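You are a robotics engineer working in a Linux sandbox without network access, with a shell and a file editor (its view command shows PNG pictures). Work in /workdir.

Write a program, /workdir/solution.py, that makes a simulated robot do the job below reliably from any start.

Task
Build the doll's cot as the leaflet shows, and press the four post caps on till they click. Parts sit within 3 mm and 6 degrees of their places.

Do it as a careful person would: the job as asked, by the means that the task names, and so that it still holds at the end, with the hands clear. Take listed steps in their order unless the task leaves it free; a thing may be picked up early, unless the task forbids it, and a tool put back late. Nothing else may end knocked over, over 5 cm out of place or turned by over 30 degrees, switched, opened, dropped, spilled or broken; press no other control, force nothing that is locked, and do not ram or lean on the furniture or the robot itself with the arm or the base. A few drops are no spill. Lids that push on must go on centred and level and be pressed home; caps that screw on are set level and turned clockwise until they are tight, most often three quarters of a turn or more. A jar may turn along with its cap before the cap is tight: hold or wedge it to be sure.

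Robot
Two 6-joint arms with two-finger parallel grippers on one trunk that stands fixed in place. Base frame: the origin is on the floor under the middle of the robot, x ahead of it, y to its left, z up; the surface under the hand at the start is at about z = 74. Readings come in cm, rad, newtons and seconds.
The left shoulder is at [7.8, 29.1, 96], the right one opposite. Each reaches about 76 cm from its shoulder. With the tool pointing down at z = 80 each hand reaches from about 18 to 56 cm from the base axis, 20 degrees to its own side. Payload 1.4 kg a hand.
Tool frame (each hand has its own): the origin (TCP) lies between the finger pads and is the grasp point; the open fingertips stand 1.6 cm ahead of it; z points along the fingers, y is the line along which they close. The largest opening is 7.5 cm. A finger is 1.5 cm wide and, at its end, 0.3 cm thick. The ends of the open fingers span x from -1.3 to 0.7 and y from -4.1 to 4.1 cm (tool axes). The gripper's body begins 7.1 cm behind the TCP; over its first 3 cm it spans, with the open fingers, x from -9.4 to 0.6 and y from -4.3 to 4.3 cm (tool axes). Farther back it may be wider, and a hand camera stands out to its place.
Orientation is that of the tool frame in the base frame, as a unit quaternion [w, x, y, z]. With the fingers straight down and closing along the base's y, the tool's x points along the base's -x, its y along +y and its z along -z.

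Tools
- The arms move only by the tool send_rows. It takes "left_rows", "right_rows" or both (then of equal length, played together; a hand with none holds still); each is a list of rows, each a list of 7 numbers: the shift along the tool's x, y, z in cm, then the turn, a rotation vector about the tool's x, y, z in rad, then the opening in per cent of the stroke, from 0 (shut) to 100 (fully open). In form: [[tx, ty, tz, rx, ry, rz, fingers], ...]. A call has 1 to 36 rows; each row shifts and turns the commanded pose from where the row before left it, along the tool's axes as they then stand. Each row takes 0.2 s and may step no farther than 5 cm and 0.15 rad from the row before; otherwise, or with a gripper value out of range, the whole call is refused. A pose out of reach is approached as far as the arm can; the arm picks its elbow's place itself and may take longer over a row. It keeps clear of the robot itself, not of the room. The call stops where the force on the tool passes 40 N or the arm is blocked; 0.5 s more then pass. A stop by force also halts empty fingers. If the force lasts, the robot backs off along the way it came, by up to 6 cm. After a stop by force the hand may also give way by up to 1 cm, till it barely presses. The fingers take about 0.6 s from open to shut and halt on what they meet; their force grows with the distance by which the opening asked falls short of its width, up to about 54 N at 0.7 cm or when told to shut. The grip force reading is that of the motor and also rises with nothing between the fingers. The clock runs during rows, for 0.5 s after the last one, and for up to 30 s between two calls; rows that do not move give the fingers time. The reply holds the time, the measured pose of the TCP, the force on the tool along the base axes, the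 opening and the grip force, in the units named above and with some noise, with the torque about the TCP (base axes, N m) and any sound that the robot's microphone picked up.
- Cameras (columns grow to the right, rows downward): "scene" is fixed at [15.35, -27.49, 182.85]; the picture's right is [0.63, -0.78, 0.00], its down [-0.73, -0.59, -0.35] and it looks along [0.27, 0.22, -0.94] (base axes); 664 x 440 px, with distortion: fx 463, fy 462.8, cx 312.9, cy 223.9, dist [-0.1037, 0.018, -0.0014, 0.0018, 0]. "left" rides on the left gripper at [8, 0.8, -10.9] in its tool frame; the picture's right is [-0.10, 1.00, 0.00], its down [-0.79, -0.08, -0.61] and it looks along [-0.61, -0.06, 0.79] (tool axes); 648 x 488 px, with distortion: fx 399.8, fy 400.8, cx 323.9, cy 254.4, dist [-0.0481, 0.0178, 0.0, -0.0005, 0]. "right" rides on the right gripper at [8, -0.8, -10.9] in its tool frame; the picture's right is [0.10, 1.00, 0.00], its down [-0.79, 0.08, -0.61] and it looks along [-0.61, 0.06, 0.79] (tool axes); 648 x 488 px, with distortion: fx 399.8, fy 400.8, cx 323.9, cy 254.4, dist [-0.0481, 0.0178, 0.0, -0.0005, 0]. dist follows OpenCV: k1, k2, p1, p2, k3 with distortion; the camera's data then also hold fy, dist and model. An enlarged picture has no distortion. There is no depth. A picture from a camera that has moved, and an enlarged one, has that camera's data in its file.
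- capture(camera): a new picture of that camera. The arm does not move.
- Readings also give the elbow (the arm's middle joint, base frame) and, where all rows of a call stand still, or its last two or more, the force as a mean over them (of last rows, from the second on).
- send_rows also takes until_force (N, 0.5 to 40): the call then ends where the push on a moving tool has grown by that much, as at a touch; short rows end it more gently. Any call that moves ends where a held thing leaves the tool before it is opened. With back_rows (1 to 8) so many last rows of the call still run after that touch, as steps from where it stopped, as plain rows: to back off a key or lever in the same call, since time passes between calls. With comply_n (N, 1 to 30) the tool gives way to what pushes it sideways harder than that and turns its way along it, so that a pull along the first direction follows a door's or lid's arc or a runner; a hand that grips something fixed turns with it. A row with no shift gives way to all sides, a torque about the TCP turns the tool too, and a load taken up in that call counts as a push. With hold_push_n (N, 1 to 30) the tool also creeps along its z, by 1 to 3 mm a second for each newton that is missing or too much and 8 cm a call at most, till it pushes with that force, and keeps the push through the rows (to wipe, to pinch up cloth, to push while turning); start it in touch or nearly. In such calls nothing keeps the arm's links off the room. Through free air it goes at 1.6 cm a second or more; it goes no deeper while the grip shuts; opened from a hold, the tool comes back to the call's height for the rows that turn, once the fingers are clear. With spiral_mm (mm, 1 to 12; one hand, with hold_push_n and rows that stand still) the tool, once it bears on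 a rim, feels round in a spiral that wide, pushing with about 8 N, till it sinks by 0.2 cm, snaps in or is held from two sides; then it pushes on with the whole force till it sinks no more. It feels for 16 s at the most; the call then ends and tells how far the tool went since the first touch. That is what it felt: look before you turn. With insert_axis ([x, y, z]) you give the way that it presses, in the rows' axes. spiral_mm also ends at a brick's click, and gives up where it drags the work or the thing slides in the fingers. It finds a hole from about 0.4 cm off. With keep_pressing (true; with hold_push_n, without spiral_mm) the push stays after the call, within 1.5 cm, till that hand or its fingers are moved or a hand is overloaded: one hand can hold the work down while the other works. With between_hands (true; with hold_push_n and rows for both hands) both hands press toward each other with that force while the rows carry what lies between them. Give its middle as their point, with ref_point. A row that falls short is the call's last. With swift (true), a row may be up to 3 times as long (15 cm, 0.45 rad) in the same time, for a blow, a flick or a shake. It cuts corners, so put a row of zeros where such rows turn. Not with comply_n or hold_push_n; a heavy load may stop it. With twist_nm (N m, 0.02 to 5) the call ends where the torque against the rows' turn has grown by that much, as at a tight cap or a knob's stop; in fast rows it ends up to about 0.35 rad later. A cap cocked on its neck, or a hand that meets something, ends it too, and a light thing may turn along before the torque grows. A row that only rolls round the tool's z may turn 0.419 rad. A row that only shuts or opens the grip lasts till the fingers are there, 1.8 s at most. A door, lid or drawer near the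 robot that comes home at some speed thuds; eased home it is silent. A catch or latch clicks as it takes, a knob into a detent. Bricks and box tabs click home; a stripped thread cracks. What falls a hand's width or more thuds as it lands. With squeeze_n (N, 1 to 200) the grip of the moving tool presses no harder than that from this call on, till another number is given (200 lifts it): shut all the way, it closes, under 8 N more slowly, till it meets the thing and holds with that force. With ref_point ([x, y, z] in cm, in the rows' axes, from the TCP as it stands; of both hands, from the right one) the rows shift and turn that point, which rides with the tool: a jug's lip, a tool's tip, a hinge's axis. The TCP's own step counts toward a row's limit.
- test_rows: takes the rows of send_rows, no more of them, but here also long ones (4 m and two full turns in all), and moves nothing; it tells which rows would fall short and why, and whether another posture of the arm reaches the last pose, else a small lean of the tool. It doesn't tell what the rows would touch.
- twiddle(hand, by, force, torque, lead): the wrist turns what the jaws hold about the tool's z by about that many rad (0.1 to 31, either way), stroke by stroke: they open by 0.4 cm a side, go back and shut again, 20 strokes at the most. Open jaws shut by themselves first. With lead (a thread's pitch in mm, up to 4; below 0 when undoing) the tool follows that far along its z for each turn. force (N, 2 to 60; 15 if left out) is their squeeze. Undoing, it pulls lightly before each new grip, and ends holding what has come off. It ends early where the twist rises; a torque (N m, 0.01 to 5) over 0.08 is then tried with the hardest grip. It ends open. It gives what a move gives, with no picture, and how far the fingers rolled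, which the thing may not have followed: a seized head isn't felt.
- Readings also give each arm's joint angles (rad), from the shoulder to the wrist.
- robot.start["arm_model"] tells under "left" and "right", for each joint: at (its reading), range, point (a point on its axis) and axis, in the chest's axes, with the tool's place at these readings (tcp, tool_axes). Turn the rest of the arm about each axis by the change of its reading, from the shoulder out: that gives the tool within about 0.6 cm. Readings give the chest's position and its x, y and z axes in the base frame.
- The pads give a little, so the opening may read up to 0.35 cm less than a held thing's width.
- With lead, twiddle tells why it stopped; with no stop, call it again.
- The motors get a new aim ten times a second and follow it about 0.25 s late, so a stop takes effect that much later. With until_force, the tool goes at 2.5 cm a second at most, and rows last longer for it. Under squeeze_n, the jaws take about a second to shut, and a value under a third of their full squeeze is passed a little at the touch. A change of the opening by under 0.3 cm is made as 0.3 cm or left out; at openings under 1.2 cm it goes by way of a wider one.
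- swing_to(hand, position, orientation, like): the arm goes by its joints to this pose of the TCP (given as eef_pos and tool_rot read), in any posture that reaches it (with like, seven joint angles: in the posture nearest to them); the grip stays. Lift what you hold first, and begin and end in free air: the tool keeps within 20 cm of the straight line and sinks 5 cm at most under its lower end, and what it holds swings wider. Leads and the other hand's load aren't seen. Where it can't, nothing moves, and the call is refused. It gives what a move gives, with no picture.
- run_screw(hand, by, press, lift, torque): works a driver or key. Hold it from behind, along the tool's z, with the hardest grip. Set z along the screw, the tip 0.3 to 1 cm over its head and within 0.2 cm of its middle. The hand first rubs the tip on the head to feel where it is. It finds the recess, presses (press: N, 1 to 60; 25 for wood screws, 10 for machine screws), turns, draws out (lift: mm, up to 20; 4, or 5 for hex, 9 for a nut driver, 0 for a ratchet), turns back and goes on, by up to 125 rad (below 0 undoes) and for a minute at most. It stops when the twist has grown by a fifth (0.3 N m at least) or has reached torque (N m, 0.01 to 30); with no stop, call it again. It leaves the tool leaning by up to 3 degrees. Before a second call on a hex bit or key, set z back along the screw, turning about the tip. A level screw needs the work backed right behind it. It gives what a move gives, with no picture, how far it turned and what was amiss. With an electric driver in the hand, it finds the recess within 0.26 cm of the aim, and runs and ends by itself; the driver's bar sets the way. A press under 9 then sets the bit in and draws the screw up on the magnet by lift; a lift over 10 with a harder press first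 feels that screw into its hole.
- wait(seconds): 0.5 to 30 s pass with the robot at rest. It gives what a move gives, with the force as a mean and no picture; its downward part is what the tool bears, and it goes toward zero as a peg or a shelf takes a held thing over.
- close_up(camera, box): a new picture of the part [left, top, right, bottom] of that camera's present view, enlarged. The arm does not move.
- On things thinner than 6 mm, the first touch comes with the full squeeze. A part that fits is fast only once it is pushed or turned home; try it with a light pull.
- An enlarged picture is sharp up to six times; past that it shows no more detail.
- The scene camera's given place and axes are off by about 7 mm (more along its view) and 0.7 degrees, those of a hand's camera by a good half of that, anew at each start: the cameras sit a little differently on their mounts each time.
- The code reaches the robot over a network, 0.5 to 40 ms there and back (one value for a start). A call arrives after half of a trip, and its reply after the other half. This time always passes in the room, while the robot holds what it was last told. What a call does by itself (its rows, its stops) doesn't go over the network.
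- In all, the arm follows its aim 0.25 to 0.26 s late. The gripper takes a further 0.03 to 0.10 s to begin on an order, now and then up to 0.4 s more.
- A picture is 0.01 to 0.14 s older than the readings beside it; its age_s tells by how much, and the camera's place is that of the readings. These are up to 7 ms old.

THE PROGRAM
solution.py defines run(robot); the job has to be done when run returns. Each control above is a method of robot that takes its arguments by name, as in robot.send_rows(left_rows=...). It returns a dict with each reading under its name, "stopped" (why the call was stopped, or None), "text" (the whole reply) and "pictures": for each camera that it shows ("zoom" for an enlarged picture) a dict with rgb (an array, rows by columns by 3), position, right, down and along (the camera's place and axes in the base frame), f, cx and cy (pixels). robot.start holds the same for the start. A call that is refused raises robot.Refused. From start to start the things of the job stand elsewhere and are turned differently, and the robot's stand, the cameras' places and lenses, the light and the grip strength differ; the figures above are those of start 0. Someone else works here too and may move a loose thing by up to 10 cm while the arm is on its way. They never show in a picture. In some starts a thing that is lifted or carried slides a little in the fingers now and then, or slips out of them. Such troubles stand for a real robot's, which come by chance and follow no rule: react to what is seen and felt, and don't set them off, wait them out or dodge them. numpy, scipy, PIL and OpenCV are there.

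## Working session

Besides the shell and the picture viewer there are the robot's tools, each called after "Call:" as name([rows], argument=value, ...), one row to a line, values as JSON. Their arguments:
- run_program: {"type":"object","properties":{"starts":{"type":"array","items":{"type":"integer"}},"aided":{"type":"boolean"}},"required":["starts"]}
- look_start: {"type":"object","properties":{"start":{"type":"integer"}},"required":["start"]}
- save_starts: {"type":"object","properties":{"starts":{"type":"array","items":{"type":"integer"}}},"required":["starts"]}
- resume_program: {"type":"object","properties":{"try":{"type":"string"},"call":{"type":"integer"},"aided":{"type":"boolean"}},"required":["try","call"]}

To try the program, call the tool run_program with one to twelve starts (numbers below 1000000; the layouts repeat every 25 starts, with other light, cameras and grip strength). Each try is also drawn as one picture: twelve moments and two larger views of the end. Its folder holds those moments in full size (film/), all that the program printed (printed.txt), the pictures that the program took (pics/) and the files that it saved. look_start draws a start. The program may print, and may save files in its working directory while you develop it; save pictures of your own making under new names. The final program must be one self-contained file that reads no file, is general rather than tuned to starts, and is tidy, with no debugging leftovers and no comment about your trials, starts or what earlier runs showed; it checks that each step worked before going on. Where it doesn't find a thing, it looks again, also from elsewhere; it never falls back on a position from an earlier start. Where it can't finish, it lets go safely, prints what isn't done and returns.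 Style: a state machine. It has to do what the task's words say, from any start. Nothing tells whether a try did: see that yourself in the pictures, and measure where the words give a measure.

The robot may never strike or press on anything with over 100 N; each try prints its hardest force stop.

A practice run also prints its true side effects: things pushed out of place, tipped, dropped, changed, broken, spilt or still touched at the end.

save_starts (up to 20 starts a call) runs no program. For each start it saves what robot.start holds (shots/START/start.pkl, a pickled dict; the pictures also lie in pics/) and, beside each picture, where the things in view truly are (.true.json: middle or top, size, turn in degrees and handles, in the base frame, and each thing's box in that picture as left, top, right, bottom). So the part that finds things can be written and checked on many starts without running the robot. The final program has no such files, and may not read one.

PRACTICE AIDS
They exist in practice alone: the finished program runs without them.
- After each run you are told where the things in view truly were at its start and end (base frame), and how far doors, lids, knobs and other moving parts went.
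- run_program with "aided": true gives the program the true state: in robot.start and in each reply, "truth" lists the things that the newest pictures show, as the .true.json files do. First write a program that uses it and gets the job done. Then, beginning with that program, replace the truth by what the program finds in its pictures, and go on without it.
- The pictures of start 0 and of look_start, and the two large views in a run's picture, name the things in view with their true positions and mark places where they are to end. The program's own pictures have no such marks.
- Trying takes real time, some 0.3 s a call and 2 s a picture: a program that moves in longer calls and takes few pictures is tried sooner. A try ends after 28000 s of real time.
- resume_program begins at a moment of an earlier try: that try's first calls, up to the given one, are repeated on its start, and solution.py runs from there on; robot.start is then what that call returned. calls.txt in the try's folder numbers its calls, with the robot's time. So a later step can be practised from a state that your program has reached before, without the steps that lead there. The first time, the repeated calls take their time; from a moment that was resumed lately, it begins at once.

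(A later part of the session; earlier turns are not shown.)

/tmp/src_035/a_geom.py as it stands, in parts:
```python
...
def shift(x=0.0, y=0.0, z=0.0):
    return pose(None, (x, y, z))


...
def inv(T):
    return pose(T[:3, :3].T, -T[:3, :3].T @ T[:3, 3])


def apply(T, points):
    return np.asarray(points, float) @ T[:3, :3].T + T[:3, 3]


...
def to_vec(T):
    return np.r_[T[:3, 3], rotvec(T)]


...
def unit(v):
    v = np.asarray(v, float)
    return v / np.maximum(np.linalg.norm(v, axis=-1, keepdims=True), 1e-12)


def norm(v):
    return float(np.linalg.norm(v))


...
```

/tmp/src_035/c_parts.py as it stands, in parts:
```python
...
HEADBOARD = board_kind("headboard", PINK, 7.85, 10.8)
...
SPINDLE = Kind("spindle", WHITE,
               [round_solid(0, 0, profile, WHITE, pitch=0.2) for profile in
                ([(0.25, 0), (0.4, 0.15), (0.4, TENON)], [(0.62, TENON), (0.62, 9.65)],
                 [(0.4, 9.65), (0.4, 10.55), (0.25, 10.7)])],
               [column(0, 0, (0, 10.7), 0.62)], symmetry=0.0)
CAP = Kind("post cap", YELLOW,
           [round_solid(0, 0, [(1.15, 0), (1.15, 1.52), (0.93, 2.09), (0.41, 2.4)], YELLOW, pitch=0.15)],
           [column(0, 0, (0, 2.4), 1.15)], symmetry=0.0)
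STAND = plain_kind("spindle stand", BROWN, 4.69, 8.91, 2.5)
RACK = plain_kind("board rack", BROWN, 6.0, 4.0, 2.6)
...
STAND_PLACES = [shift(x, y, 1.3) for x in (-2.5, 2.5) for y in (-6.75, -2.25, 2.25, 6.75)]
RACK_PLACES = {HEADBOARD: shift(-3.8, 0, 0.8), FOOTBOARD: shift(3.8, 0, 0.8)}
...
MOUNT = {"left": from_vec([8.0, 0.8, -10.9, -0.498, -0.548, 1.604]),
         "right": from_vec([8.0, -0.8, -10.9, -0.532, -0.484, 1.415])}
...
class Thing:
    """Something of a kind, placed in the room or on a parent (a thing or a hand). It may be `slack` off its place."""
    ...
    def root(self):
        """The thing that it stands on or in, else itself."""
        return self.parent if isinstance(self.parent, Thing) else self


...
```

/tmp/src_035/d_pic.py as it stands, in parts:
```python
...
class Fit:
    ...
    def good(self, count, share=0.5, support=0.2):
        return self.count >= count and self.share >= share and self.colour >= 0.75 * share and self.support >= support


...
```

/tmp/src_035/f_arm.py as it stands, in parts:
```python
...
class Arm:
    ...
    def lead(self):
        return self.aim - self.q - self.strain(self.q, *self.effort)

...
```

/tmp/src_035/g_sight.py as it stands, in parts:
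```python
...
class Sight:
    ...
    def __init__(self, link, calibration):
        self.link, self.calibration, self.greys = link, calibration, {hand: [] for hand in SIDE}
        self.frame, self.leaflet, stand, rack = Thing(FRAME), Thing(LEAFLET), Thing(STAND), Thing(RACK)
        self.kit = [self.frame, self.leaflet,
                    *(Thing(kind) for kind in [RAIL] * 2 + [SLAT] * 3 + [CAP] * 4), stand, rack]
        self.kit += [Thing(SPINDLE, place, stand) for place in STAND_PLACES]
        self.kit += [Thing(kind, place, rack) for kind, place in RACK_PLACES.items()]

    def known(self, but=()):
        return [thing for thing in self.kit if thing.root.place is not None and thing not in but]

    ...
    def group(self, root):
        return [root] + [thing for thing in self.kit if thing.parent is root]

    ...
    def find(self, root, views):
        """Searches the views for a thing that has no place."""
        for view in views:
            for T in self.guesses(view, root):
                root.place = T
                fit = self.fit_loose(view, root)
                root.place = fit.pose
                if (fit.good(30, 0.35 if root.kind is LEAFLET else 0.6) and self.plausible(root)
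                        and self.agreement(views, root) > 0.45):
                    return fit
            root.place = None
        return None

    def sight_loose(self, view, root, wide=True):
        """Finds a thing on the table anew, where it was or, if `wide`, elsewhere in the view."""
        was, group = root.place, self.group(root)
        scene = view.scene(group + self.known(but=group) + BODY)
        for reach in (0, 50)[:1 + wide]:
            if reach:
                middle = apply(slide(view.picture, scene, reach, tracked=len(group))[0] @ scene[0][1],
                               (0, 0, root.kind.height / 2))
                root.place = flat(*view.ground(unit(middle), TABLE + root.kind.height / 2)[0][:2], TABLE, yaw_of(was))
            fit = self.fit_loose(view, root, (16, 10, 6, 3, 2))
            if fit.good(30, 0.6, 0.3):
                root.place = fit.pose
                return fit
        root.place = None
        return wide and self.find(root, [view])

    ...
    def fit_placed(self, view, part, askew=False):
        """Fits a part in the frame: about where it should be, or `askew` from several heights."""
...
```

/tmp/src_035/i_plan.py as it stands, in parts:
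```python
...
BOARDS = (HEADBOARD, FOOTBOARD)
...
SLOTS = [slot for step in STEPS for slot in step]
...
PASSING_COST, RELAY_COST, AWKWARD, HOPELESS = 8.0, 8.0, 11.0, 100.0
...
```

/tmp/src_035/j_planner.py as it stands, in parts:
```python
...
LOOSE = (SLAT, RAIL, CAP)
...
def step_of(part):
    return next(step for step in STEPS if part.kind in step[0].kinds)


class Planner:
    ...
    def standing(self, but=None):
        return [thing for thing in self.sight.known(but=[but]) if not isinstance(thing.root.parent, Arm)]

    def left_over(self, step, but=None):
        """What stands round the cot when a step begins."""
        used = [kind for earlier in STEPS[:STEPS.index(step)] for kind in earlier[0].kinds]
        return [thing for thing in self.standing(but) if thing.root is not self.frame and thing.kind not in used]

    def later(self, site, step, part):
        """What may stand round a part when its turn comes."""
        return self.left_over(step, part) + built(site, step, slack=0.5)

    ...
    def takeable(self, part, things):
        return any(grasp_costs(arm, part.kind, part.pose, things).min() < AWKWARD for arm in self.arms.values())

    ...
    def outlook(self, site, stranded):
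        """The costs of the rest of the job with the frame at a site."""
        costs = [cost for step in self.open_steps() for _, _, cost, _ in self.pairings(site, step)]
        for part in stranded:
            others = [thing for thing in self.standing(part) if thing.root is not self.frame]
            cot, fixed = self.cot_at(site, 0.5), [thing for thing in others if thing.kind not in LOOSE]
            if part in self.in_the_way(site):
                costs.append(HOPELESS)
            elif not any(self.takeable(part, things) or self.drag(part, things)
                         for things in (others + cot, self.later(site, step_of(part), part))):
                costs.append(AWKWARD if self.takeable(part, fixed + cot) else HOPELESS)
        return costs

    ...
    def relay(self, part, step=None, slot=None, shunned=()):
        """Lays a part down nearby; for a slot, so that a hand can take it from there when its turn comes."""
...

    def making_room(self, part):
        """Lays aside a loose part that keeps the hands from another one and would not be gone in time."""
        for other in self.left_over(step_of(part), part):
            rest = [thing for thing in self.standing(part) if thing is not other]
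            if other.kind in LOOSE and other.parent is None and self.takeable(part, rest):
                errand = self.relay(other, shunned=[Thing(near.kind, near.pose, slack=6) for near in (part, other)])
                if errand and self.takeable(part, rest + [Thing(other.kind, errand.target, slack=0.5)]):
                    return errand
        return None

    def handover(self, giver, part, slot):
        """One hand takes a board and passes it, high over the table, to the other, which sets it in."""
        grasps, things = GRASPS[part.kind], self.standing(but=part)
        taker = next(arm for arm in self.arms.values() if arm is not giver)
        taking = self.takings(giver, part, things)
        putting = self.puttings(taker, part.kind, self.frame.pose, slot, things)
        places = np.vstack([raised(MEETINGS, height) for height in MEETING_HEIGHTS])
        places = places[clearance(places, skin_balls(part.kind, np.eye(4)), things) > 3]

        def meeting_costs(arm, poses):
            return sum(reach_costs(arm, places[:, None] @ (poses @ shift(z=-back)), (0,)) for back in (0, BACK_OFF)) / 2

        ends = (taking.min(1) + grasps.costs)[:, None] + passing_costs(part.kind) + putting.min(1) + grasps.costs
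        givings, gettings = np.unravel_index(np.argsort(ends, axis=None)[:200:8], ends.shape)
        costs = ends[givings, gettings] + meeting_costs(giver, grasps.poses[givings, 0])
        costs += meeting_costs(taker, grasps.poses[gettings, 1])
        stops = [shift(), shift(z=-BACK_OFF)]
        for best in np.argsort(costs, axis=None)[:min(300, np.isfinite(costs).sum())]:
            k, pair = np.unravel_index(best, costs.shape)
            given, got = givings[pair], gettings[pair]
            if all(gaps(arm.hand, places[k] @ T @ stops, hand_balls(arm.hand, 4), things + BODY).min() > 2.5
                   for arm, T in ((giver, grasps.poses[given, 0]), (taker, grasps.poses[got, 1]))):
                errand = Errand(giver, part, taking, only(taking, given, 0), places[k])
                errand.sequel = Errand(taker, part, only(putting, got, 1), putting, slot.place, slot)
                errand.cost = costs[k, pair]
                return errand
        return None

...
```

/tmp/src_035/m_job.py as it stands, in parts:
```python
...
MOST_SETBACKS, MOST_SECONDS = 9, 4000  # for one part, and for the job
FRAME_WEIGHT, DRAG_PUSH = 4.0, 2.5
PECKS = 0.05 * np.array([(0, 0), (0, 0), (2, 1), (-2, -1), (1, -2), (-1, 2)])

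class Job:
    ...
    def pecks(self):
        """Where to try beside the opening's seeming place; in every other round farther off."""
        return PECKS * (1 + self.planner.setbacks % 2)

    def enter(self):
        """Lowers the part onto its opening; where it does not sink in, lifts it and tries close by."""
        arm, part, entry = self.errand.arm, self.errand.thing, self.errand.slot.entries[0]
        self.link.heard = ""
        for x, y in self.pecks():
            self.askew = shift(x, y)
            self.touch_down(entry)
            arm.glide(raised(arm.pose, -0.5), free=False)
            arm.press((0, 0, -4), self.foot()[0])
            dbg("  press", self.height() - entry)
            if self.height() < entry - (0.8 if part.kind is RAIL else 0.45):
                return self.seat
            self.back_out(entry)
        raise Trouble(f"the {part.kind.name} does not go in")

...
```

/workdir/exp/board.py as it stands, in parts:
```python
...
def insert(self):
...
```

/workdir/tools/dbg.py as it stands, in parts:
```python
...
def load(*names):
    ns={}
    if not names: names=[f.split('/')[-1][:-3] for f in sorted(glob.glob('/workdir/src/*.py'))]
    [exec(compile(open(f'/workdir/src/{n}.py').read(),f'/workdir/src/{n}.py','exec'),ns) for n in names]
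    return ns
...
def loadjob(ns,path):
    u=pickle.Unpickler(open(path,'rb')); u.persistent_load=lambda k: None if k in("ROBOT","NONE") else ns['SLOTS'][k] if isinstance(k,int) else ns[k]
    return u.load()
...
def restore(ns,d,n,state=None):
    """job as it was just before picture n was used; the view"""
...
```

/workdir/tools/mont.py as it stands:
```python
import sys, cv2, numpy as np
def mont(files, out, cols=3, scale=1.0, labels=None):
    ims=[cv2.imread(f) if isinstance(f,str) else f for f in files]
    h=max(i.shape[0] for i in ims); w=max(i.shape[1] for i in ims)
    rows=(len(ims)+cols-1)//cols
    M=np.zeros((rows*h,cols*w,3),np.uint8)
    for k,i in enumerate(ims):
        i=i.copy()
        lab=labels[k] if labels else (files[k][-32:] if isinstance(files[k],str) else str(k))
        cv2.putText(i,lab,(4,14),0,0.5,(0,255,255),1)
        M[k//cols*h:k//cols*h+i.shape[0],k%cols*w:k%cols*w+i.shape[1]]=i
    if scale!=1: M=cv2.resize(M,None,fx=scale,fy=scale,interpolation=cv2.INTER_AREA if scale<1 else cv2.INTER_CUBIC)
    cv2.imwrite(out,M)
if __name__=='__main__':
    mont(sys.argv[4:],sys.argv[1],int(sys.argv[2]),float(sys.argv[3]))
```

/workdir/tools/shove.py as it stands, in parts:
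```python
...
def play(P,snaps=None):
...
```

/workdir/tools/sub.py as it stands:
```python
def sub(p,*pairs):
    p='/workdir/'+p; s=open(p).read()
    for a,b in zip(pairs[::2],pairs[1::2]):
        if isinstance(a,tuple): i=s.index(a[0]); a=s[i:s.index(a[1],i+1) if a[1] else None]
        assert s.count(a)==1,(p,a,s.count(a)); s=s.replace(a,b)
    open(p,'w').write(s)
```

```bash
cd /workdir && cat > /tmp/c.py <<'EOF'
import sys,glob; sys.path.insert(0,'/workdir/tools')
from dbg import *
D=np.degrees
for d in sorted(glob.glob('runs/035_*'))[:12:3]:
    S=pickle.load(open(d+'/sends.pk','rb'))
    print(d,len(S))
    for hand in ('right','left'):
        C=[s for s in S if s['hand']==hand and not s['effort'] and (s['who']=='creep' and s['by'] in('settle','align') or s['who']=='follow' and s['by'] in('swing',))]
        for who in ('creep','follow'):
            c=[s for s in C if s['who']==who]
            went=np.array([s['q1']-s['q0'] for s in c]); lead=np.array([s['aim1']-s['q1'] for s in c])
            out=[]
            for j in range(6):
                p,m=went[:,j]>0.001,went[:,j]<-0.001
                out.append(f"J{j+1} +{D(np.median(lead[p,j])):.2f}({D(lead[p,j].std()):.2f}) {D(np.median(lead[m,j])):.2f}({D(lead[m,j].std()):.2f})")
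            print(hand,who,len(c),' | '.join(out))
        print('   friction',D(np.median([s['friction'] for s in C],0)).round(2))
EOF
python3 /tmp/c.py; python3 - <<'EOF'
import pickle,numpy as np
np.set_printoptions(precision=2,suppress=True,linewidth=200)
S=pickle.load(open('/workdir/runs/035_start518/sends.pk','rb')); D=np.degrees
for s in S:
    if 1158<=s['call']<=1195: print(s['call'],s['who'][:6].ljust(6),'daim',D(s['aim1']-s['aim0']),'went',D(s['q1']-s['q0']),'lead',D(s['aim1']-s['q1']),s['ways'].astype(int))
print(D(s['friction']))
EOF
```

```text
runs/035_start501 423
right creep 54 J1 +0.09(0.09) -0.03(0.12) | J2 +0.93(0.29) -0.60(0.18) | J3 +-0.35(0.68) -1.00(0.47) | J4 +0.70(0.48) 0.30(0.46) | J5 +0.28(0.25) -0.20(0.16) | J6 +0.23(0.36) -0.30(0.17)
right follow 123 J1 +0.30(0.21) -0.28(0.20) | J2 +0.49(0.34) -0.58(0.32) | J3 +-0.22(0.27) -1.12(0.48) | J4 +0.90(0.37) 0.41(0.38) | J5 +0.54(0.24) -0.12(0.24) | J6 +0.64(0.35) -0.26(0.29)
   friction [0.28 0.6  0.51 0.38 0.38 0.47]
left creep 30 J1 +0.07(0.11) -0.09(0.06) | J2 +0.35(0.61) -1.08(0.54) | J3 +0.38(0.48) -0.20(0.31) | J4 +-0.27(0.34) -0.52(0.33) | J5 +0.30(0.24) -0.12(0.29) | J6 +0.02(0.14) -0.03(0.10)
left follow 83 J1 +0.31(0.15) -0.16(0.19) | J2 +0.58(0.25) -0.62(0.29) | J3 +0.43(0.44) -0.63(0.38) | J4 +0.33(0.39) -0.29(0.25) | J5 +0.46(0.22) -0.34(0.22) | J6 +0.40(0.25) -0.30(0.22)
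   friction [0.28 0.65 0.57 0.4  0.35 0.39]
runs/035_start508 766
right creep 204 J1 +0.19(0.16) -0.02(0.22) | J2 +0.83(0.42) -0.57(0.35) | J3 +0.27(0.50) -0.48(0.48) | J4 +-0.03(0.42) -0.54(0.40) | J5 +0.38(0.29) -0.28(0.37) | J6 +0.40(0.18) -0.02(0.31)
right follow 112 J1 +0.37(0.19) -0.05(0.22) | J2 +0.76(0.33) -0.69(0.37) | J3 +0.48(0.35) -0.45(0.48) | J4 +0.00(0.31) -0.61(0.30) | J5 +0.40(0.21) -0.45(0.27) | J6 +0.54(0.28) -0.08(0.29)
   friction [0.24 0.84 0.49 0.41 0.49 0.39]
left creep 53 J1 +-0.01(0.14) -0.18(0.15) | J2 +0.44(0.61) -1.08(0.37) | J3 +0.19(0.59) -0.51(0.64) | J4 +0.02(0.33) -0.17(0.37) | J5 +0.16(0.23) -0.23(0.21) | J6 +-0.29(0.30) -0.32(0.13)
left follow 44 J1 +0.10(0.12) -0.17(0.16) | J2 +0.64(0.32) -0.38(0.43) | J3 +0.15(0.22) -0.91(0.41) | J4 +0.58(0.31) -0.07(0.27) | J5 +0.25(0.19) -0.43(0.26) | J6 +0.15(0.27) -0.31(0.35)
   friction [0.19 0.52 0.48 0.29 0.36 0.3 ]
runs/035_start513 946
right creep 234 J1 +0.24(0.18) -0.01(0.22) | J2 +0.64(0.62) -0.80(0.68) | J3 +0.93(0.60) -0.02(0.69) | J4 +-0.67(0.59) -1.17(0.53) | J5 +0.39(0.25) -0.14(0.28) | J6 +0.40(0.19) 0.05(0.30)
right follow 115 J1 +0.44(0.25) -0.12(0.25) | J2 +0.65(0.39) -0.98(0.41) | J3 +0.64(0.55) -0.08(0.68) | J4 +-0.05(0.55) -0.76(0.61) | J5 +0.38(0.30) -0.22(0.38) | J6 +0.44(0.30) -0.09(0.28)
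   friction [0.32 0.75 0.5  0.63 0.41 0.38]
left creep 124 J1 +0.08(0.12) -0.12(0.10) | J2 +0.34(0.59) -0.78(0.65) | J3 +0.50(0.45) -0.16(0.59) | J4 +-0.07(0.53) -0.58(0.56) | J5 +0.41(0.26) -0.18(0.26) | J6 +0.10(0.24) -0.23(0.18)
left follow 64 J1 +0.31(0.12) -0.30(0.24) | J2 +0.54(0.20) -0.61(0.45) | J3 +0.29(0.36) -0.58(0.47) | J4 +0.40(0.28) -0.39(0.32) | J5 +0.50(0.41) -0.34(0.30) | J6 +0.15(0.20) -0.33(0.27)
   friction [0.33 0.65 0.54 0.49 0.5  0.23]
runs/035_start521 706
right creep 110 J1 +0.03(0.16) -0.19(0.20) | J2 +0.96(0.45) -0.49(0.57) | J3 +0.30(0.59) -0.46(0.52) | J4 +-0.05(0.45) -0.70(0.43) | J5 +0.34(0.32) -0.25(0.17) | J6 +0.21(0.15) -0.21(0.23)
right follow 98 J1 +0.17(0.18) -0.30(0.23) | J2 +0.71(0.37) -0.69(0.33) | J3 +0.35(0.49) -0.47(0.50) | J4 +0.12(0.31) -0.53(0.40) | J5 +0.29(0.24) -0.35(0.28) | J6 +0.32(0.24) -0.28(0.27)
   friction [0.3  0.79 0.52 0.44 0.43 0.33]
left creep 127 J1 +-0.09(0.11) -0.17(0.09) | J2 +0.33(0.62) -1.35(0.72) | J3 +1.05(0.44) 0.93(0.59) | J4 +-0.71(0.51) -1.12(0.31) | J5 +0.11(0.32) -0.35(0.23) | J6 +0.23(0.23) -0.30(0.23)
left follow 63 J1 +0.05(0.13) -0.27(0.24) | J2 +0.49(0.52) -0.78(0.50) | J3 +0.72(0.44) 0.15(0.63) | J4 +-0.21(0.39) -0.79(0.55) | J5 +0.25(0.26) -0.35(0.29) | J6 +0.28(0.29) -0.50(0.36)
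   friction [0.19 0.68 0.45 0.67 0.36 0.48]
1158 creep  daim [ 0.52  0.54  1.21 -0.93 -0.18 -0.27] went [ 0.05  0.45  1.37 -0.76 -0.57 -0.64] lead [ 0.23 -0.04  1.61 -1.63 -0.44 -0.05] [-1  0  1 -1 -1 -1]
1159 creep  daim [ 0.   -0.57  0.9  -1.3   1.37  0.81] went [ 0.08 -0.13  1.13 -1.59  0.56  0.68] lead [ 0.14 -0.48  1.38 -1.34  0.37  0.07] [ 1  0  1 -1 -1 -1]
1160 creep  daim [-0.42 -0.48  0.33 -0.29  0.    0.  ] went [-0.18  0.11 -0.12 -0.05 -0.06 -0.21] lead [-0.1  -1.06  1.83 -1.58  0.43  0.28] [ 1 -1  1 -1  1  1]
1161 creep  daim [ 0.42 -0.52  0.38 -0.16 -1.1  -0.  ] went [ 0.15 -0.05  0.66 -0.4  -0.31  0.13] lead [ 0.17 -1.53  1.55 -1.34 -0.36  0.15] [-1  0  0 -1  1  1]
1162 creep  daim [ 0.   -0.67  0.   -0.06  1.17  0.  ] went [-0.01 -0.27  0.04 -0.04  0.54  0.05] lead [ 0.18 -1.92  1.51 -1.36  0.27  0.1 ] [ 1 -1  1 -1 -1  1]
1163 creep  daim [-0.   -0.44  0.07 -0.12 -1.05  0.  ] went [ 0.14 -0.91  0.16 -0.3  -0.16  0.11] lead [ 0.05 -1.46  1.43 -1.18 -0.62 -0.01] [ 1 -1  1 -1  1  1]
1165 creep  daim [ 0.04  1.67  0.2   0.   -0.19  0.  ] went [-0.16  0.23  0.28  0.15 -0.36 -0.21] lead [ 0.25 -0.01  1.35 -1.33 -0.44  0.2 ] [ 1 -1  1 -1 -1  1]
1166 creep  daim [ 0.2  -0.37  0.   -0.22  0.    0.  ] went [ 0.14 -0.2   0.4  -0.68 -0.1   0.25] lead [ 0.31 -0.18  0.95 -0.87 -0.35 -0.05] [ 0  0  1 -1 -1  1]
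1168 creep  daim [ 0.04  0.63  0.08 -0.16  1.18  0.  ] went [ 0.06  0.16 -0.07  0.12  0.61 -0.09] lead [ 0.3   0.29  1.11 -1.14  0.22  0.04] [ 1 -1  1 -1 -1  1]
1169 creep  daim [-0.    0.18  0.3  -0.48 -1.    0.  ] went [ 0.01  0.1   0.32 -0.39 -0.27 -0.02] lead [ 0.29  0.37  1.08 -1.23 -0.5   0.06] [1 1 0 0 1 1]
1170 creep  daim [-0.    0.19  0.36 -0.55 -0.   -0.  ] went [-0.01  0.36 -0.06 -0.06 -0.02 -0.18] lead [ 0.3   0.2   1.5  -1.71 -0.48  0.24] [ 1  1  1 -1 -1  1]
1171 follow daim [-0.    0.35  0.01  0.01 -0.   -0.  ] went [-0.04  0.19 -0.05  0.1  -0.13  0.01] lead [ 0.33  0.36  1.56 -1.81 -0.35  0.23] [ 1  1  0 -1 -1  1]
1172 press  daim [-0.    1.45  0.93  0.74  1.    0.02] went [ 0.09  0.12  0.07 -0.14  0.13  0.12] lead [ 0.24  1.69  2.42 -0.92  0.53  0.13] [ 1  1  0  0 -1  1]
1173 relax  daim [-0.24 -1.69 -2.42  0.92 -0.53 -0.13] went [-0.06  0.04 -0.75  0.89 -0.04  0.  ] lead [ 0.06 -0.04  0.75 -0.89  0.04 -0.  ] [ 1  1  1 -1  1  1]
1174 follow daim [-0.   -0.63 -3.78  4.23 -0.   -0.  ] went [-0.13 -0.09 -3.87  4.07 -0.09  0.02] lead [ 0.18 -0.58  0.85 -0.73  0.13 -0.02] [0 0 0 0 0 0]
1176 creep  daim [ 0.21  0.86  1.49 -1.56  0.   -0.75] went [ 0.21  0.27  0.27 -0.75  0.1  -0.28] lead [ 0.18  0.01  2.07 -1.53  0.02 -0.5 ] [ 0 -1  0  0  0  0]
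1177 creep  daim [-0.45  0.09  1.82 -1.51  0.72 -0.  ] went [-0.33  0.43  1.32 -0.62  0.35 -0.36] lead [ 0.06 -0.34  2.57 -2.42  0.39 -0.14] [ 1  1  1 -1  0 -1]
1178 creep  daim [ 0.36 -0.63  1.02 -1.38 -1.45  0.76] went [ 0.1  -0.24  1.95 -2.4  -0.67  0.4 ] lead [ 0.33 -0.74  1.64 -1.4  -0.38  0.21] [ 0  0  1 -1  1 -1]
1179 creep  daim [ 0.08 -0.9   0.04  1.7   1.12  0.  ] went [ 0.08 -0.08 -0.14  0.93  0.11 -0.1 ] lead [ 0.33 -1.56  1.82 -0.63  0.62  0.32] [ 1 -1  1 -1 -1  1]
1180 creep  daim [ 0.03 -0.81  0.11 -0.83  0.2   0.21] went [ 0.11 -0.5   0.21 -0.04  0.48  0.31] lead [ 0.25 -1.87  1.72 -1.42  0.35  0.22] [ 1 -1  0  0  1  1]
1181 creep  daim [-0.5  -0.45  0.11 -1.   -1.01  0.  ] went [-0.32 -0.46  0.06 -0.63 -0.47  0.06] lead [ 0.08 -1.86  1.77 -1.78 -0.2   0.16] [ 1 -1  1 -1  1  1]
1183 creep  daim [ 0.31 -0.06  0.19 -0.56  0.83  0.  ] went [ 0.08 -0.38  0.65 -1.07  0.03  0.07] lead [ 0.31 -1.55  1.31 -1.27  0.61  0.09] [ 0 -1  1 -1 -1  1]
1184 creep  daim [ 0.06  1.65 -1.61  1.65  0.26  0.  ] went [ 0.08 -0.02 -0.83  1.13  0.59  0.12] lead [ 0.29  0.12  0.54 -0.76  0.28 -0.02] [ 1 -1  1 -1  0  1]
1185 creep  daim [-0.    0.53  0.45 -0.66 -1.16 -0.59] went [ 0.06  0.58 -0.03 -0.07 -0.49 -0.45] lead [ 0.23  0.07  1.01 -1.35 -0.39 -0.17] [1 0 0 0 1 1]
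1186 creep  daim [-0.48 -0.56  0.25 -0.41  1.1   0.71] went [-0.23  0.02 -0.09 -0.38  0.29  0.41] lead [-0.02 -0.51  1.34 -1.38  0.41  0.14] [ 1  1  0 -1 -1 -1]
1188 creep  daim [ 0.39 -0.14  0.37 -0.   -1.24 -0.78] went [ 0.21  0.02  0.03 -0.11 -0.31 -0.15] lead [ 0.16 -0.68  1.68 -1.26 -0.51 -0.48] [-1  0  0 -1  1  1]
1189 creep  daim [ 0.   -0.19  0.33  1.64  1.21  0.  ] went [ 0.01 -0.08  0.45  1.35  0.5  -0.33] lead [ 0.15 -0.79  1.57 -0.97  0.21 -0.16] [ 1  0  0 -1 -1 -1]
1190 creep  daim [-0.42 -0.24  0.08 -1.41 -1.01  0.83] went [-0.25 -0.1   0.11 -0.82 -0.24  0.53] lead [-0.02 -0.93  1.54 -1.56 -0.56  0.14] [ 1 -1  1  0  1 -1]
1191 creep  daim [ 0.41 -0.16  0.08 -0.7  -0.28 -0.77] went [ 0.15  0.18 -0.02 -0.63 -0.33 -0.41] lead [ 0.23 -1.26  1.65 -1.63 -0.51 -0.21] [-1 -1  1 -1 -1  1]
1193 creep  daim [ 0.07 -0.19  0.26 -0.29  1.07  0.  ] went [ 0.03 -0.1   0.71 -0.65  0.06 -0.13] lead [ 0.27 -1.34  1.19 -1.27  0.5  -0.08] [ 1  0  0 -1 -1 -1]
1194 creep  daim [ 0.1  -0.14  0.11 -0.25  0.    0.75] went [ 0.16 -0.37  0.48 -0.75  0.22  0.6 ] lead [ 0.22 -1.11  0.82 -0.77  0.28  0.07] [ 0 -1  1 -1  1 -1]
1195 creep  daim [-0.48  1.42  0.2  -0.18  0.   -0.66] went [-0.27  0.2   0.06 -0.08 -0.08 -0.31] lead [ 0.01  0.11  0.96 -0.87  0.36 -0.27] [ 1 -1  1 -1  1  1]
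[0.65 1.06 0.56 0.6  0.44 0.13]
```

```bash
cd /workdir && cat tools/shove.py; sed -n 95,135p src/c_parts.py; sed -n 150,212p src/c_parts.py
```

```text
"""planner only, with a loose part displaced when the arm sets out for it"""
import sys,time,os,traceback; sys.path.insert(0,'/workdir/tools')
from plantest import *
N=int(os.environ.get('N',6)); SEED=int(os.environ.get('SEED',0))
def far(T): return min(norm(T[:2,3]-shoulder(h)[:2]) for h in SIDE)
kinds=[t.kind for t in mk(0).sight.kit]
FAR={k:max(far(p) for l in (L.values() if isinstance(L,dict) else L) for kk,p in zip(kinds,l) if kk is k) for k in LOOSE}
def snap(P): return [(t.place,t.parent) for t in P.sight.kit],{k:copy.copy(v) for k,v in vars(P).items() if k not in('arms','sight','frame','dice')}
def back(P,S):
    for t,(a,b) in zip(P.sight.kit,S[0]): t.place,t.parent=a,b
    for k,v in S[1].items(): setattr(P,k,copy.copy(v))
def play(P,snaps=None):
    out=[]; n=0
    while P.open_steps():
        e=P.next_errand(None)
        if not e:
            P.setbacks+=1; out.append('-')
            P.weighed=None
            if P.setbacks>4: return out+['STUCK',P.open_steps()[0][0].kinds[0].name]
            continue
        if snaps is not None and e.thing.kind in LOOSE: snaps.append((snap(P),e.thing))
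        if e.sequel: e=e.sequel
        if e.slot:
            P.filled={s:p for s,p in P.filled.items() if p is not e.thing}
            P.filled[e.slot]=e.thing; e.thing.place,e.thing.parent=e.target,P.frame; P.setbacks=0; out.append(e.thing.kind.name[-1]+(f'{e.cost:.0f}' if e.cost>12 and e.thing.kind in LOOSE else ''))
        else:
            d=to_vec(inv(e.thing.pose)@e.target); n+=1
            out.append(f"[{'DRAG ' if isinstance(e,Drag) else ''}{e.thing.kind.name[-5:]} {norm(d[:3]):.0f}]")
            if isinstance(e,Drag):
                g=clearance([between(e.thing.pose,e.target,s)@e.grasp for s in np.linspace(0,1,40)],hand_balls(e.arm.hand,0),P.standing(e.thing)).min()
                if g<0.1: out.append(f'SWEEP{g:.1f}')
            e.thing.place=e.target
            if n>14: return out+['LOOP']
    return out
def cases(s):
    P=mk(s); snaps=[]; base=play(P,snaps); rng=np.random.default_rng(1000*SEED+s)
    if 'STUCK' in base or any('SWEEP' in b for b in base): print(s,'BASE',' '.join(base))
    for i in range(N):
        w=np.array([2. if p.kind is SLAT else 1. for _,p in snaps]); S,part=snaps[rng.choice(len(snaps),p=w/w.sum())]; back(P,S)
        r2=np.random.default_rng([SEED,s,i])
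        for _ in range(300):
            a=r2.uniform(0,7); T=moved(part.pose,r2.uniform(4,10)*np.array([math.cos(a),math.sin(a),0]))@turn(z=r2.uniform(-.2,.2))
            e=ConvexHull(P.ground).equations
            if far(T)<FAR[part.kind]+1 and T[0,3]>21 and (e[:,:2]@T[:2,3]+e[:,2]).max()<5 and clearance(T,skin_balls(part.kind,np.eye(4)),P.standing(part)+BODY)[0]>1.4 and clearance(T,skin_balls(part.kind,np.eye(4)),P.standing(part))[0]<3.5: break
        else: continue
        part.place=T; P.dice=np.random.default_rng(0)
        yield i,P,part
if __name__=='__main__':
  for s in map(int,sys.argv[1:]):
    for i,P,part in cases(s):
        t0=time.time(); head=f"{s} {i}: {part.kind.name} {part.pose[:2,3].round()} gap {clearance(part.pose,skin_balls(part.kind,np.eye(4)),P.standing(part),9)[0]:.1f} n{len(P.filled)}"
        try: out=play(P)
        except Exception: out=['EXC',traceback.format_exc()[-500:]]
        print(head,''.join(out),f"({time.time()-t0:.0f}s)",flush=True)
                            (-4.2, 0.62, -5.86, 2.01, 0.31), (-7.1, 0.62, -9.4, 2.4, 0.45)])
# Where the back of a finger juts out beyond those sections.
HEEL = ((-5.6, -4.7), (-6.5, -5.3), (-7.4, -5.8), (-8.3, -6.2))


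def finger_body(side):
    rings = [[(x, side * y, z) for x in (front, back) for y in (outer, inner)]
             for z, front, back, outer, inner in FINGER_SECTIONS]
    return [Solid(rings[i] + rings[i + 1], METAL, drawn=i < 3, pitch=0.12) for i in range(4)]


FINGERS = {side: Body(finger_body(side)) for side in BOTH}
PALM = Body([box((-9.4, 0.6), (-4.3, 4.3), (-10, -6.4), METAL, drawn=False)])


def hand_scene(mount, opening):
    """The fingers and the palm as their own camera sees them."""
    tool = inv(mount)
    return [(FINGERS[side], tool @ shift(y=side * opening / 2)) for side in BOTH] + [(PALM, tool)]


def finger_balls():
    """Balls (x, y, z, radius) that fill the finger on the +y side of a shut hand."""
    balls, z = [], 1.48
    while z > -7:
        front, back, outer, inner = (np.interp(-z, -FINGER_SECTIONS[:, 0], FINGER_SECTIONS[:, k]) for k in range(1, 5))
        radius = (outer - inner) / 2
        pitch = max(0.5, 1.3 * radius)
        balls += [(x, inner + radius, z, radius)
                  for x in np.linspace(front - radius, back + radius, 1 + int((front - back) / pitch))]
        z -= pitch
    return np.array(balls + [(x, 1.45, z, 1.0) for x, z in HEEL])


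FINGER_BALLS = finger_balls()
PALM_BALLS = np.array([(x, y, -7.75, 0.85) for x in np.linspace(-8.6, -0.2, 8) for y in np.linspace(-3.55, 3.55, 6)]
                      + [(-7.9, y, -9.6, 1.6) for y in (-1, 1)]
                      + [(-4.4, 0, z, r) for z, r in ((-9.8, 3.2), (-12, 3.4), (-15, 3.6), (-18, 4.5), (-23, 4.5))]
                      + [(x, 0, -12, 1.3) for x in (0.5, 2.5, 4.5, 6.5)])

MOTOR_BALLS = np.array([(x, 0, 0, 3.3) for x in (5.0, 8.0)])  # along the axis of the wrist's middle joint
    balls = []
    for x, y, z, *half, rounding in kind.blocks:
        half[2] = max(half[2] - rounding, 0.0)
        grid = np.array(list(itertools.product(*(np.linspace(-h, h, 1 + math.ceil(2 * h / 1.2)) for h in half))))
        skin = grid[(abs(grid) > np.array(half) - 1e-6).any(1)]
        balls.append(np.c_[apply(place, skin + [x, y, z]), np.full(len(skin), rounding)])
    return np.vstack(balls)


# ---------------------------------------------------------------- things and the room between them

TRUNK = Kind("trunk", METAL, [box((-10, 16), (-43.2, 43.2), (5.5, 12), METAL, drawn=False)],
             [block((-10, 8), (-38, 38), (0, 27)), block((0, 17.2), (-44, 44), (5, 12)),
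              *(column(6, 30 * s, (0, 27), 9.0) for s in BOTH)])
HAND = Kind("hand", METAL, PALM.solids,
            [block((-0.9 * (2.2 - z), 0.7), (-5, 5), (z, z + 1)) for z in np.arange(-5, 1)]
            + [block((-12, 3), (-8, 8), (-12, -4.5)), column(-4.4, 0, (-30, -12), 7.5),
               block((0, 13), (-5.5, 5.5), (-16.5, -7))])
FOREARM_TUBE = Kind("forearm", METAL, PALM.solids, [column(0, 0, (-6, FOREARM + 6), 8.0)])


class Thing:
    """Something of a kind, placed in the room or on a parent (a thing or a hand). It may be `slack` off its place."""

    def __init__(self, kind, place=None, parent=None, slack=0.0):
        self.kind, self.place, self.parent, self.slack = kind, place, parent, slack

    @property
    def pose(self):
        return self.place if self.parent is None else self.parent.pose @ self.place

    @property
    def root(self):
        """The thing that it stands on or in, else itself."""
        return self.parent if isinstance(self.parent, Thing) else self


BODY = [Thing(TRUNK, shift(z=TABLE))]


def clearance(poses, balls, things, enough=4.0):
    """For each of some poses, the least gap between the balls that ride with it and the things, up to `enough`."""
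    poses = np.reshape(poses, (-1, 4, 4))
    points = (balls[:, :3] @ poses[:, :3, :3].transpose(0, 2, 1) + poses[:, None, :3, 3]).reshape(-1, 3)
    radii, gaps = np.tile(balls[:, 3], len(poses)), np.full(len(points), float(enough))
    for thing in things:
        T, blocks = thing.pose, thing.kind.blocks
        outer = blocks[:, 3:6] + blocks[:, 6:] * [1, 1, 0]
        low, high = (blocks[:, :3] - outer).min(0), (blocks[:, :3] + outer).max(0)
        middle, half = apply(T, (low + high) / 2), abs(T[:3, :3]) @ (high - low) / 2
        near = np.flatnonzero(abs(points[:, 0] - middle[0]) - radii < half[0] + enough)
        for axis in (1, 2):
            near = near[abs(points[near, axis] - middle[axis]) - radii[near] < half[axis] + enough]
        if len(near):
            local = (points[near] - T[:3, 3]) @ T[:3, :3]
            for piece in blocks:
                x, y, z = (abs(local - piece[:3]) - piece[3:6]).T
                side = np.hypot(np.maximum(x, 0), np.maximum(y, 0)) + np.minimum(np.maximum(x, y), 0) - piece[6]
                gap = np.hypot(np.maximum(side, 0), np.maximum(z, 0)) + np.minimum(np.maximum(side, z), 0)
                gaps[near] = np.minimum(gaps[near], gap - radii[near] - thing.slack)
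    return gaps.reshape(len(poses), len(balls)).min(1)
```

```bash
cd /workdir && cat > /tmp/e.py <<'EOF'
import sys; sys.path.insert(0,'tools')
from sub import sub
sub('src/j_planner.py', ("    def making_room(self, part):", "    def handover(self"),
'''    def gettable(self, part, things):
        return self.takeable(part, things) or self.drag(part, things) is not None

    def making_room(self, part):
        """Lays aside a loose part that keeps the hands from another one and would not be gone in time."""
        loose = [other for other in self.left_over(step_of(part), part) if other.kind in LOOSE and other.parent is None]
        rest, blockers = [thing for thing in self.standing(part) if thing not in loose], []
        if not self.gettable(part, rest):
            return None
        for other in sorted(loose, key=lambda other: -norm((other.pose - part.pose)[:3, 3])):
            (rest if self.gettable(part, rest + [other]) else blockers).append(other)
        drag = self.drag(part, rest)
        for other in blockers:
            shunned = [(other.kind, other.pose), (part.kind, part.pose), (part.kind, drag.target if drag else part.pose)]
            errand = self.relay(other, shunned=[Thing(*place, slack=6) for place in shunned])
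            if errand and self.gettable(part, rest + [Thing(other.kind, errand.target, slack=0.5)]):
                return errand
        return None

''',
'''            elif not any(self.takeable(part, things) or self.drag(part, things)
                         for things in (others + cot, self.later(site, step_of(part), part))):
                costs.append(AWKWARD if self.takeable(part, fixed + cot) else HOPELESS)
''','''            elif not (self.gettable(part, others + cot) or self.gettable(part, self.later(site, step_of(part), part))):
                costs.append(AWKWARD if self.gettable(part, fixed + cot) else HOPELESS)
''')
sub('src/g_sight.py',
'''        self.kit += [Thing(kind, place, rack) for kind, place in RACK_PLACES.items()]
''','''        self.kit += [Thing(kind, place, rack) for kind, place in RACK_PLACES.items()]
        self.nests = [(thing.kind, thing.parent, thing.place) for thing in self.kit if thing.parent]
        self.nests += [(kind, self.frame, slot.place) for slot in SLOTS for kind in slot.kinds if kind not in LOOSE]
''',
'''        """Searches the views for a thing that has no place."""
        for view in views:
''','''        """Searches the views for a thing that has no place."""
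        if root.kind is SPINDLE or root.kind in BOARDS:
            return any(self.find_nested(root, view) for view in views)
        for view in views:
''',
'''    def sight_loose(self''','''    def find_nested(self, part, view):
        """Searches the empty slots and holes for a board or spindle that may have dropped into one."""
        for kind, holder, place in self.nests:
            if kind is part.kind and holder.place is not None and all(
                    norm((holder.pose @ place - other.pose)[:2, 3]) > 1.5 for other in self.group(holder)[1:]):
                part.place, part.parent = place, holder
                fit = self.fit_placed(view, part, askew=True)
                if fit.good(40, 0.6, 0.5):
                    part.place = inv(holder.pose) @ fit.pose
                    return True
                part.place, part.parent = None, None
        return False

    def sight_loose(self''')
sub('src/m_job.py',
'''        for x, y in self.pecks():
            self.askew = shift(x, y)
''','''        # A held cap looks a little farther from the camera than it is.
        bias = -CAP_DEPTH * (part.kind is CAP) * unit(apply(self.errand.grasp, MOUNT[arm.hand][:3, 3]))[:2]
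        for x, y in self.pecks() + bias:
            self.askew = shift(x, y)
''',
"FRAME_WEIGHT, DRAG_PUSH = 4.0, 2.5\n","FRAME_WEIGHT, DRAG_PUSH, CAP_DEPTH = 4.0, 2.5, 0.19\n")
EOF
python3 /tmp/e.py && awk 'length>120 && !/^ *dbg\(/' src/*.py; grep -n "def good" -A8 src/d_pic.py; cat > /tmp/t.py <<'EOF'
import sys,time; sys.path.insert(0,'/workdir/tools')
from dbg import *
ns=load(); globals().update(ns); ns['dbg']=lambda *a:None
d='runs/035_start501'
for n in range(77,100):
    job,v=restore(ns,d,n); S=job.sight
    stand,rack=[t for t in S.kit if t.kind in (STAND,RACK)]
    S.nests=[(SPINDLE,stand,p) for p in STAND_PLACES]+[(k,rack,p) for k,p in RACK_PLACES.items()]+[(kind, S.frame, slot.place) for slot in SLOTS for kind in slot.kinds if kind not in LOOSE]
    b=[t for t in S.kit if t.kind is HEADBOARD][0]; b.place=b.parent=None
    fp=S.fit_placed; out=[]
    def spy(*a,**k):
        f=fp(*a,**k); out.append(f'{a[1].parent.kind.name[:5]} n{f.count} {f.share:.2f} {f.colour:.2f} {f.support:.2f}'); return f
    S.fit_placed=spy
    t0=time.time(); r=S.find(b,[v]); print(n,v.hand,r,r and to_vec(b.pose).round(2),out,round(time.time()-t0,1))
    sp=[t for t in S.kit if t.kind is SPINDLE][0]; was=sp.pose; sp.place=sp.parent=None; out.clear()
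    S.nests=S.nests[::-1]
    r=S.find(sp,[v]); print('     spindle',r,r and (sp.pose-was)[:3,3].round(2),max((o for o in out if o.startswith('frame')),key=lambda o:o.split()[3]),out[-1])
EOF
python3 /tmp/t.py; sed -i 's/^print(.stranded.*/print("stranded",[t.kind.name for t in P.stranded()]); t0=time.time(); e=P.making_room(rail); print("room",e and (e.thing.kind.name,e.thing.pose[:2,3],e.target[:2,3]),time.time()-t0)/; s/^    print(.stranded.*/    t0=time.time(); e=P.making_room(rail); print("room",e and (e.thing.kind.name,e.thing.pose[:2,3],e.target[:2,3]),time.time()-t0)/' /tmp/r.py; python3 /tmp/r.py | grep "room\|===\|drag"
```

```text
            shunned = [(other.kind, other.pose), (part.kind, part.pose), (part.kind, drag.target if drag else part.pose)]
214:    def good(self, count, share=0.5, support=0.2):
215-        return self.count >= count and self.share >= share and self.colour >= 0.75 * share and self.support >= support
216-
217-
218-def slide(picture, scene, reach=60, rolls=(0.0,), shrink=2, tracked=1):
219-    """The turn before the camera that best lays the first bodies' outlines on their colours, and its score."""
220-    outlines = [Outline(picture, scene, i, most=200) for i in range(tracked)]
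221-    pixels, across, materials, faint = (joined(outlines, name) for name in ("pixels", "across", "materials", "faint"))
222-    used = np.flatnonzero((materials != HOLE) & ~faint)
77 left False False ['board n123 0.98 0.89 0.20', 'frame n0 0.00 0.00 1.00'] 0.1
     spindle True [0.14 0.14 0.29] frame n86 0.13 0.10 0.00 spind n118 0.99 0.99 0.96
78 left False False ['board n154 0.88 0.79 0.29', 'frame n0 0.00 0.00 1.00'] 0.1
     spindle True [0.15 0.15 1.02] frame n51 0.27 0.22 0.10 spind n115 0.97 0.97 0.88
79 left True [54.39 16.45 75.02 -0.02  0.01 -1.81] ['board n152 0.97 0.95 0.51'] 0.1
     spindle False False frame n24 0.33 0.33 0.04 spind n116 0.97 0.96 0.50
80 left False False ['board n146 0.95 0.93 0.19', 'frame n89 0.53 0.00 0.14'] 0.1
     spindle False False frame n43 0.33 0.23 0.02 spind n8 1.00 1.00 1.00
81 left False False ['board n0 0.00 0.00 1.00', 'frame n57 0.60 0.00 0.03'] 0.1
     spindle True [ 0.26 -0.1   0.5 ] frame n136 0.43 0.38 0.17 spind n90 0.98 0.70 0.89
82 left True [54.26 16.82 74.72  0.   -0.   -1.82] ['board n71 0.94 0.92 0.77'] 0.0
     spindle True [0.33 0.19 0.3 ] frame n134 0.23 0.16 0.12 spind n112 0.99 0.99 0.93
83 left False False ['board n39 1.00 1.00 1.00', 'frame n9 0.78 0.00 0.77'] 0.1
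     spindle False False frame n41 0.24 0.17 0.04 spind n23 0.91 0.91 0.18
84 right False False ['board n0 0.00 0.00 1.00', 'frame n83 0.54 0.00 0.15'] 0.1
     spindle False False frame n121 0.47 0.39 0.02 spind n0 0.00 0.00 1.00
85 right False False ['board n0 0.00 0.00 1.00', 'frame n89 0.18 0.00 0.01'] 0.1
     spindle False False frame n58 0.31 0.09 0.11 spind n0 0.00 0.00 1.00
86 right False False ['board n0 0.00 0.00 1.00', 'frame n7 0.71 0.00 0.42'] 0.1
     spindle False False frame n0 0.00 0.00 1.00 spind n0 0.00 0.00 1.00
87 left False False ['board n156 0.81 0.68 0.10', 'frame n0 0.00 0.00 1.00'] 0.1
     spindle True [0.16 0.11 0.34] frame n49 0.33 0.22 0.02 spind n118 0.99 0.99 0.93
88 left True [54.47 17.02 74.86 -0.01 -0.01 -1.81] ['board n98 0.96 0.94 0.72'] 0.1
     spindle True [ 0.41  0.05 -0.05] frame n136 0.38 0.26 0.10 spind n87 0.91 0.90 0.52
89 right True [54.38 16.52 75.65  0.05  0.01 -1.79] ['board n46 0.98 0.97 0.82'] 0.0
     spindle True [ 0.32 -0.21  1.19] frame n100 0.33 0.14 0.10 spind n122 0.94 0.93 0.86
90 right False False ['board n31 1.00 1.00 1.00', 'frame n77 0.56 0.00 0.06'] 0.1
     spindle False False frame n137 0.44 0.36 0.26 spind n94 0.73 0.58 0.49
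91 right False False ['board n1 0.00 0.00 0.02', 'frame n64 0.61 0.00 0.06'] 0.1
     spindle True [0.   0.06 0.25] frame n136 0.40 0.32 0.21 spind n95 0.94 0.91 0.77
92 left False False ['board n69 0.88 0.81 0.46', 'frame n0 0.00 0.00 1.00'] 0.1
     spindle True [ 0.46 -0.22  0.01] frame n119 0.26 0.13 0.14 spind n112 1.00 1.00 1.00
93 left False False ['board n159 0.84 0.76 0.05', 'frame n6 0.67 0.00 0.67'] 0.1
     spindle True [0.23 0.06 0.21] frame n36 0.78 0.61 0.57 spind n53 1.00 1.00 1.00
94 right False False ['board n0 0.00 0.00 1.00', 'frame n67 0.54 0.00 0.10'] 0.1
     spindle False False frame n8 0.25 0.12 0.00 spind n0 0.00 0.00 1.00
95 right False False ['board n0 0.00 0.00 1.00', 'frame n70 0.20 0.00 0.03'] 0.1
     spindle False False frame n0 0.00 0.00 1.00 spind n0 0.00 0.00 1.00
96 right False False ['board n0 0.00 0.00 1.00', 'frame n0 0.00 0.00 1.00'] 0.0
     spindle False False frame n0 0.00 0.00 1.00 spind n0 0.00 0.00 1.00
97 left False False ['board n137 0.79 0.63 0.46', 'frame n76 0.45 0.00 0.09'] 0.1
     spindle True [-0.02 -0.02  0.17] frame n75 0.49 0.37 0.37 spind n120 0.99 0.99 0.96
98 left False False ['board n127 0.82 0.73 0.04', 'frame n0 0.00 0.00 1.00'] 0.1
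     spindle False False frame n85 0.25 0.07 0.16 spind n0 0.00 0.00 1.00
99 right True [54.37 16.55 75.52  0.07  0.01 -1.8 ] ['board n60 0.95 0.93 0.64'] 0.1
     spindle True [ 0.29 -0.12  0.16] frame n100 0.26 0.16 0.10 spind n67 0.99 0.98 0.94
===== 0111 frame [ 46.441 -13.67 ] 0.7858290101240654
room None 2.4375784397125244
drag (np.float64(21.219671488048203), array([ 66.4  , -25.454]))
===== 0126 frame [ 46.445 -13.648] 0.7855723415282829
room None 0.37351131439208984
drag None
===== 0879 frame [ 46.319 -13.399] 0.7838247709288182
room ('post cap', array([ 63.721, -32.281]), array([ 58., -50.])) 5.921571969985962
drag None
```

```bash
cd /workdir && cat > /tmp/e.py <<'EOF'
import sys; sys.path.insert(0,'tools')
from sub import sub
sub('src/j_planner.py', '''        drag = self.drag(part, rest)
        for other in blockers:
            shunned = [(other.kind, other.pose), (part.kind, part.pose), (part.kind, drag.target if drag else part.pose)]
            errand = self.relay(other, shunned=[Thing(*place, slack=6) for place in shunned])
''','''        drag = blockers and self.drag(part, rest)
        way = [Thing(part.kind, place, slack=6) for place in (part.pose, drag.target if drag else part.pose)]
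        for other in blockers:
            errand = self.relay(other, shunned=[Thing(other.kind, other.pose, slack=6), *way])
''')
sub('src/g_sight.py','''                fit = self.fit_placed(view, part, askew=True)
                if fit.good(40, 0.6, 0.5):
                    part.place = inv(holder.pose) @ fit.pose
                    return True
''','''                if self.fit_placed(view, part, askew=True).good(50, 0.85, 0.15):
                    return True
''')
EOF
python3 /tmp/e.py; cat > /tmp/p.py <<'EOF'
import sys,time; sys.path.insert(0,'/workdir/tools')
import shove
from shove import *
from dbg import loadjob
import plantest
ns=plantest.ns
for f in sys.argv[1:]:
    job,_,_=loadjob(ns,f); t0=time.time()
    print(f,''.join(play(job.planner)),time.time()-t0,flush=True)
EOF
cat tools/plantest.py | head -20; python3 /tmp/p.py runs/035_start521/state_0879_choose.pk runs/035_start521/state_0073_choose.pk
```

```text
"""planner only: teleports things"""
import sys,time; sys.path.insert(0,'/workdir/tools')
from dbg import *
ns=load(); globals().update(ns)
L=pickle.load(open('/workdir/layouts.pk','rb'))
class R: start=pickle.load(open('/workdir/shots/0/start.pkl','rb'))
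def mk(s):
    link,cal=Link(R),Calibration(); arms={h:Arm(link,cal,h) for h in SIDE}; sight=Sight(link,cal)
    for t,p in zip(sight.kit,L[s]): t.place=p
    return Planner(arms,sight)
def pit(e): return f"{e.arm.hand[0]}{math.acos(min(1,-e.grasp[2,2])):.2f}"
if __name__=='__main__':
  for s in map(int,sys.argv[1:]):
    P=mk(s); t0=time.time(); out=f"{s}:"
    last=None; n=0
    while P.open_steps():
        e=P.preparation() if n<15 else None
        if e:
            d=to_vec(inv(e.thing.pose)@e.target); n+=1
            out+=f" [{'DRAG ' if isinstance(e,Drag) else ''}{e.thing.kind.name} {pit(e)} {norm(d[:3]):.0f}cm {np.degrees(d[5]):.0f}d c{e.cost:.0f}]"; e.thing.place=e.target
runs/035_start521/state_0879_choose.pk [t cap 19][DRAG  rail 14]lpppp 8.740101337432861
runs/035_start521/state_0073_choose.pk [DRAG  rail 4][t cap 11][DRAG  rail 7][frame 4]ttt[DRAG  rail 7]ddeeeeeeeellpppp 62.378258228302
```

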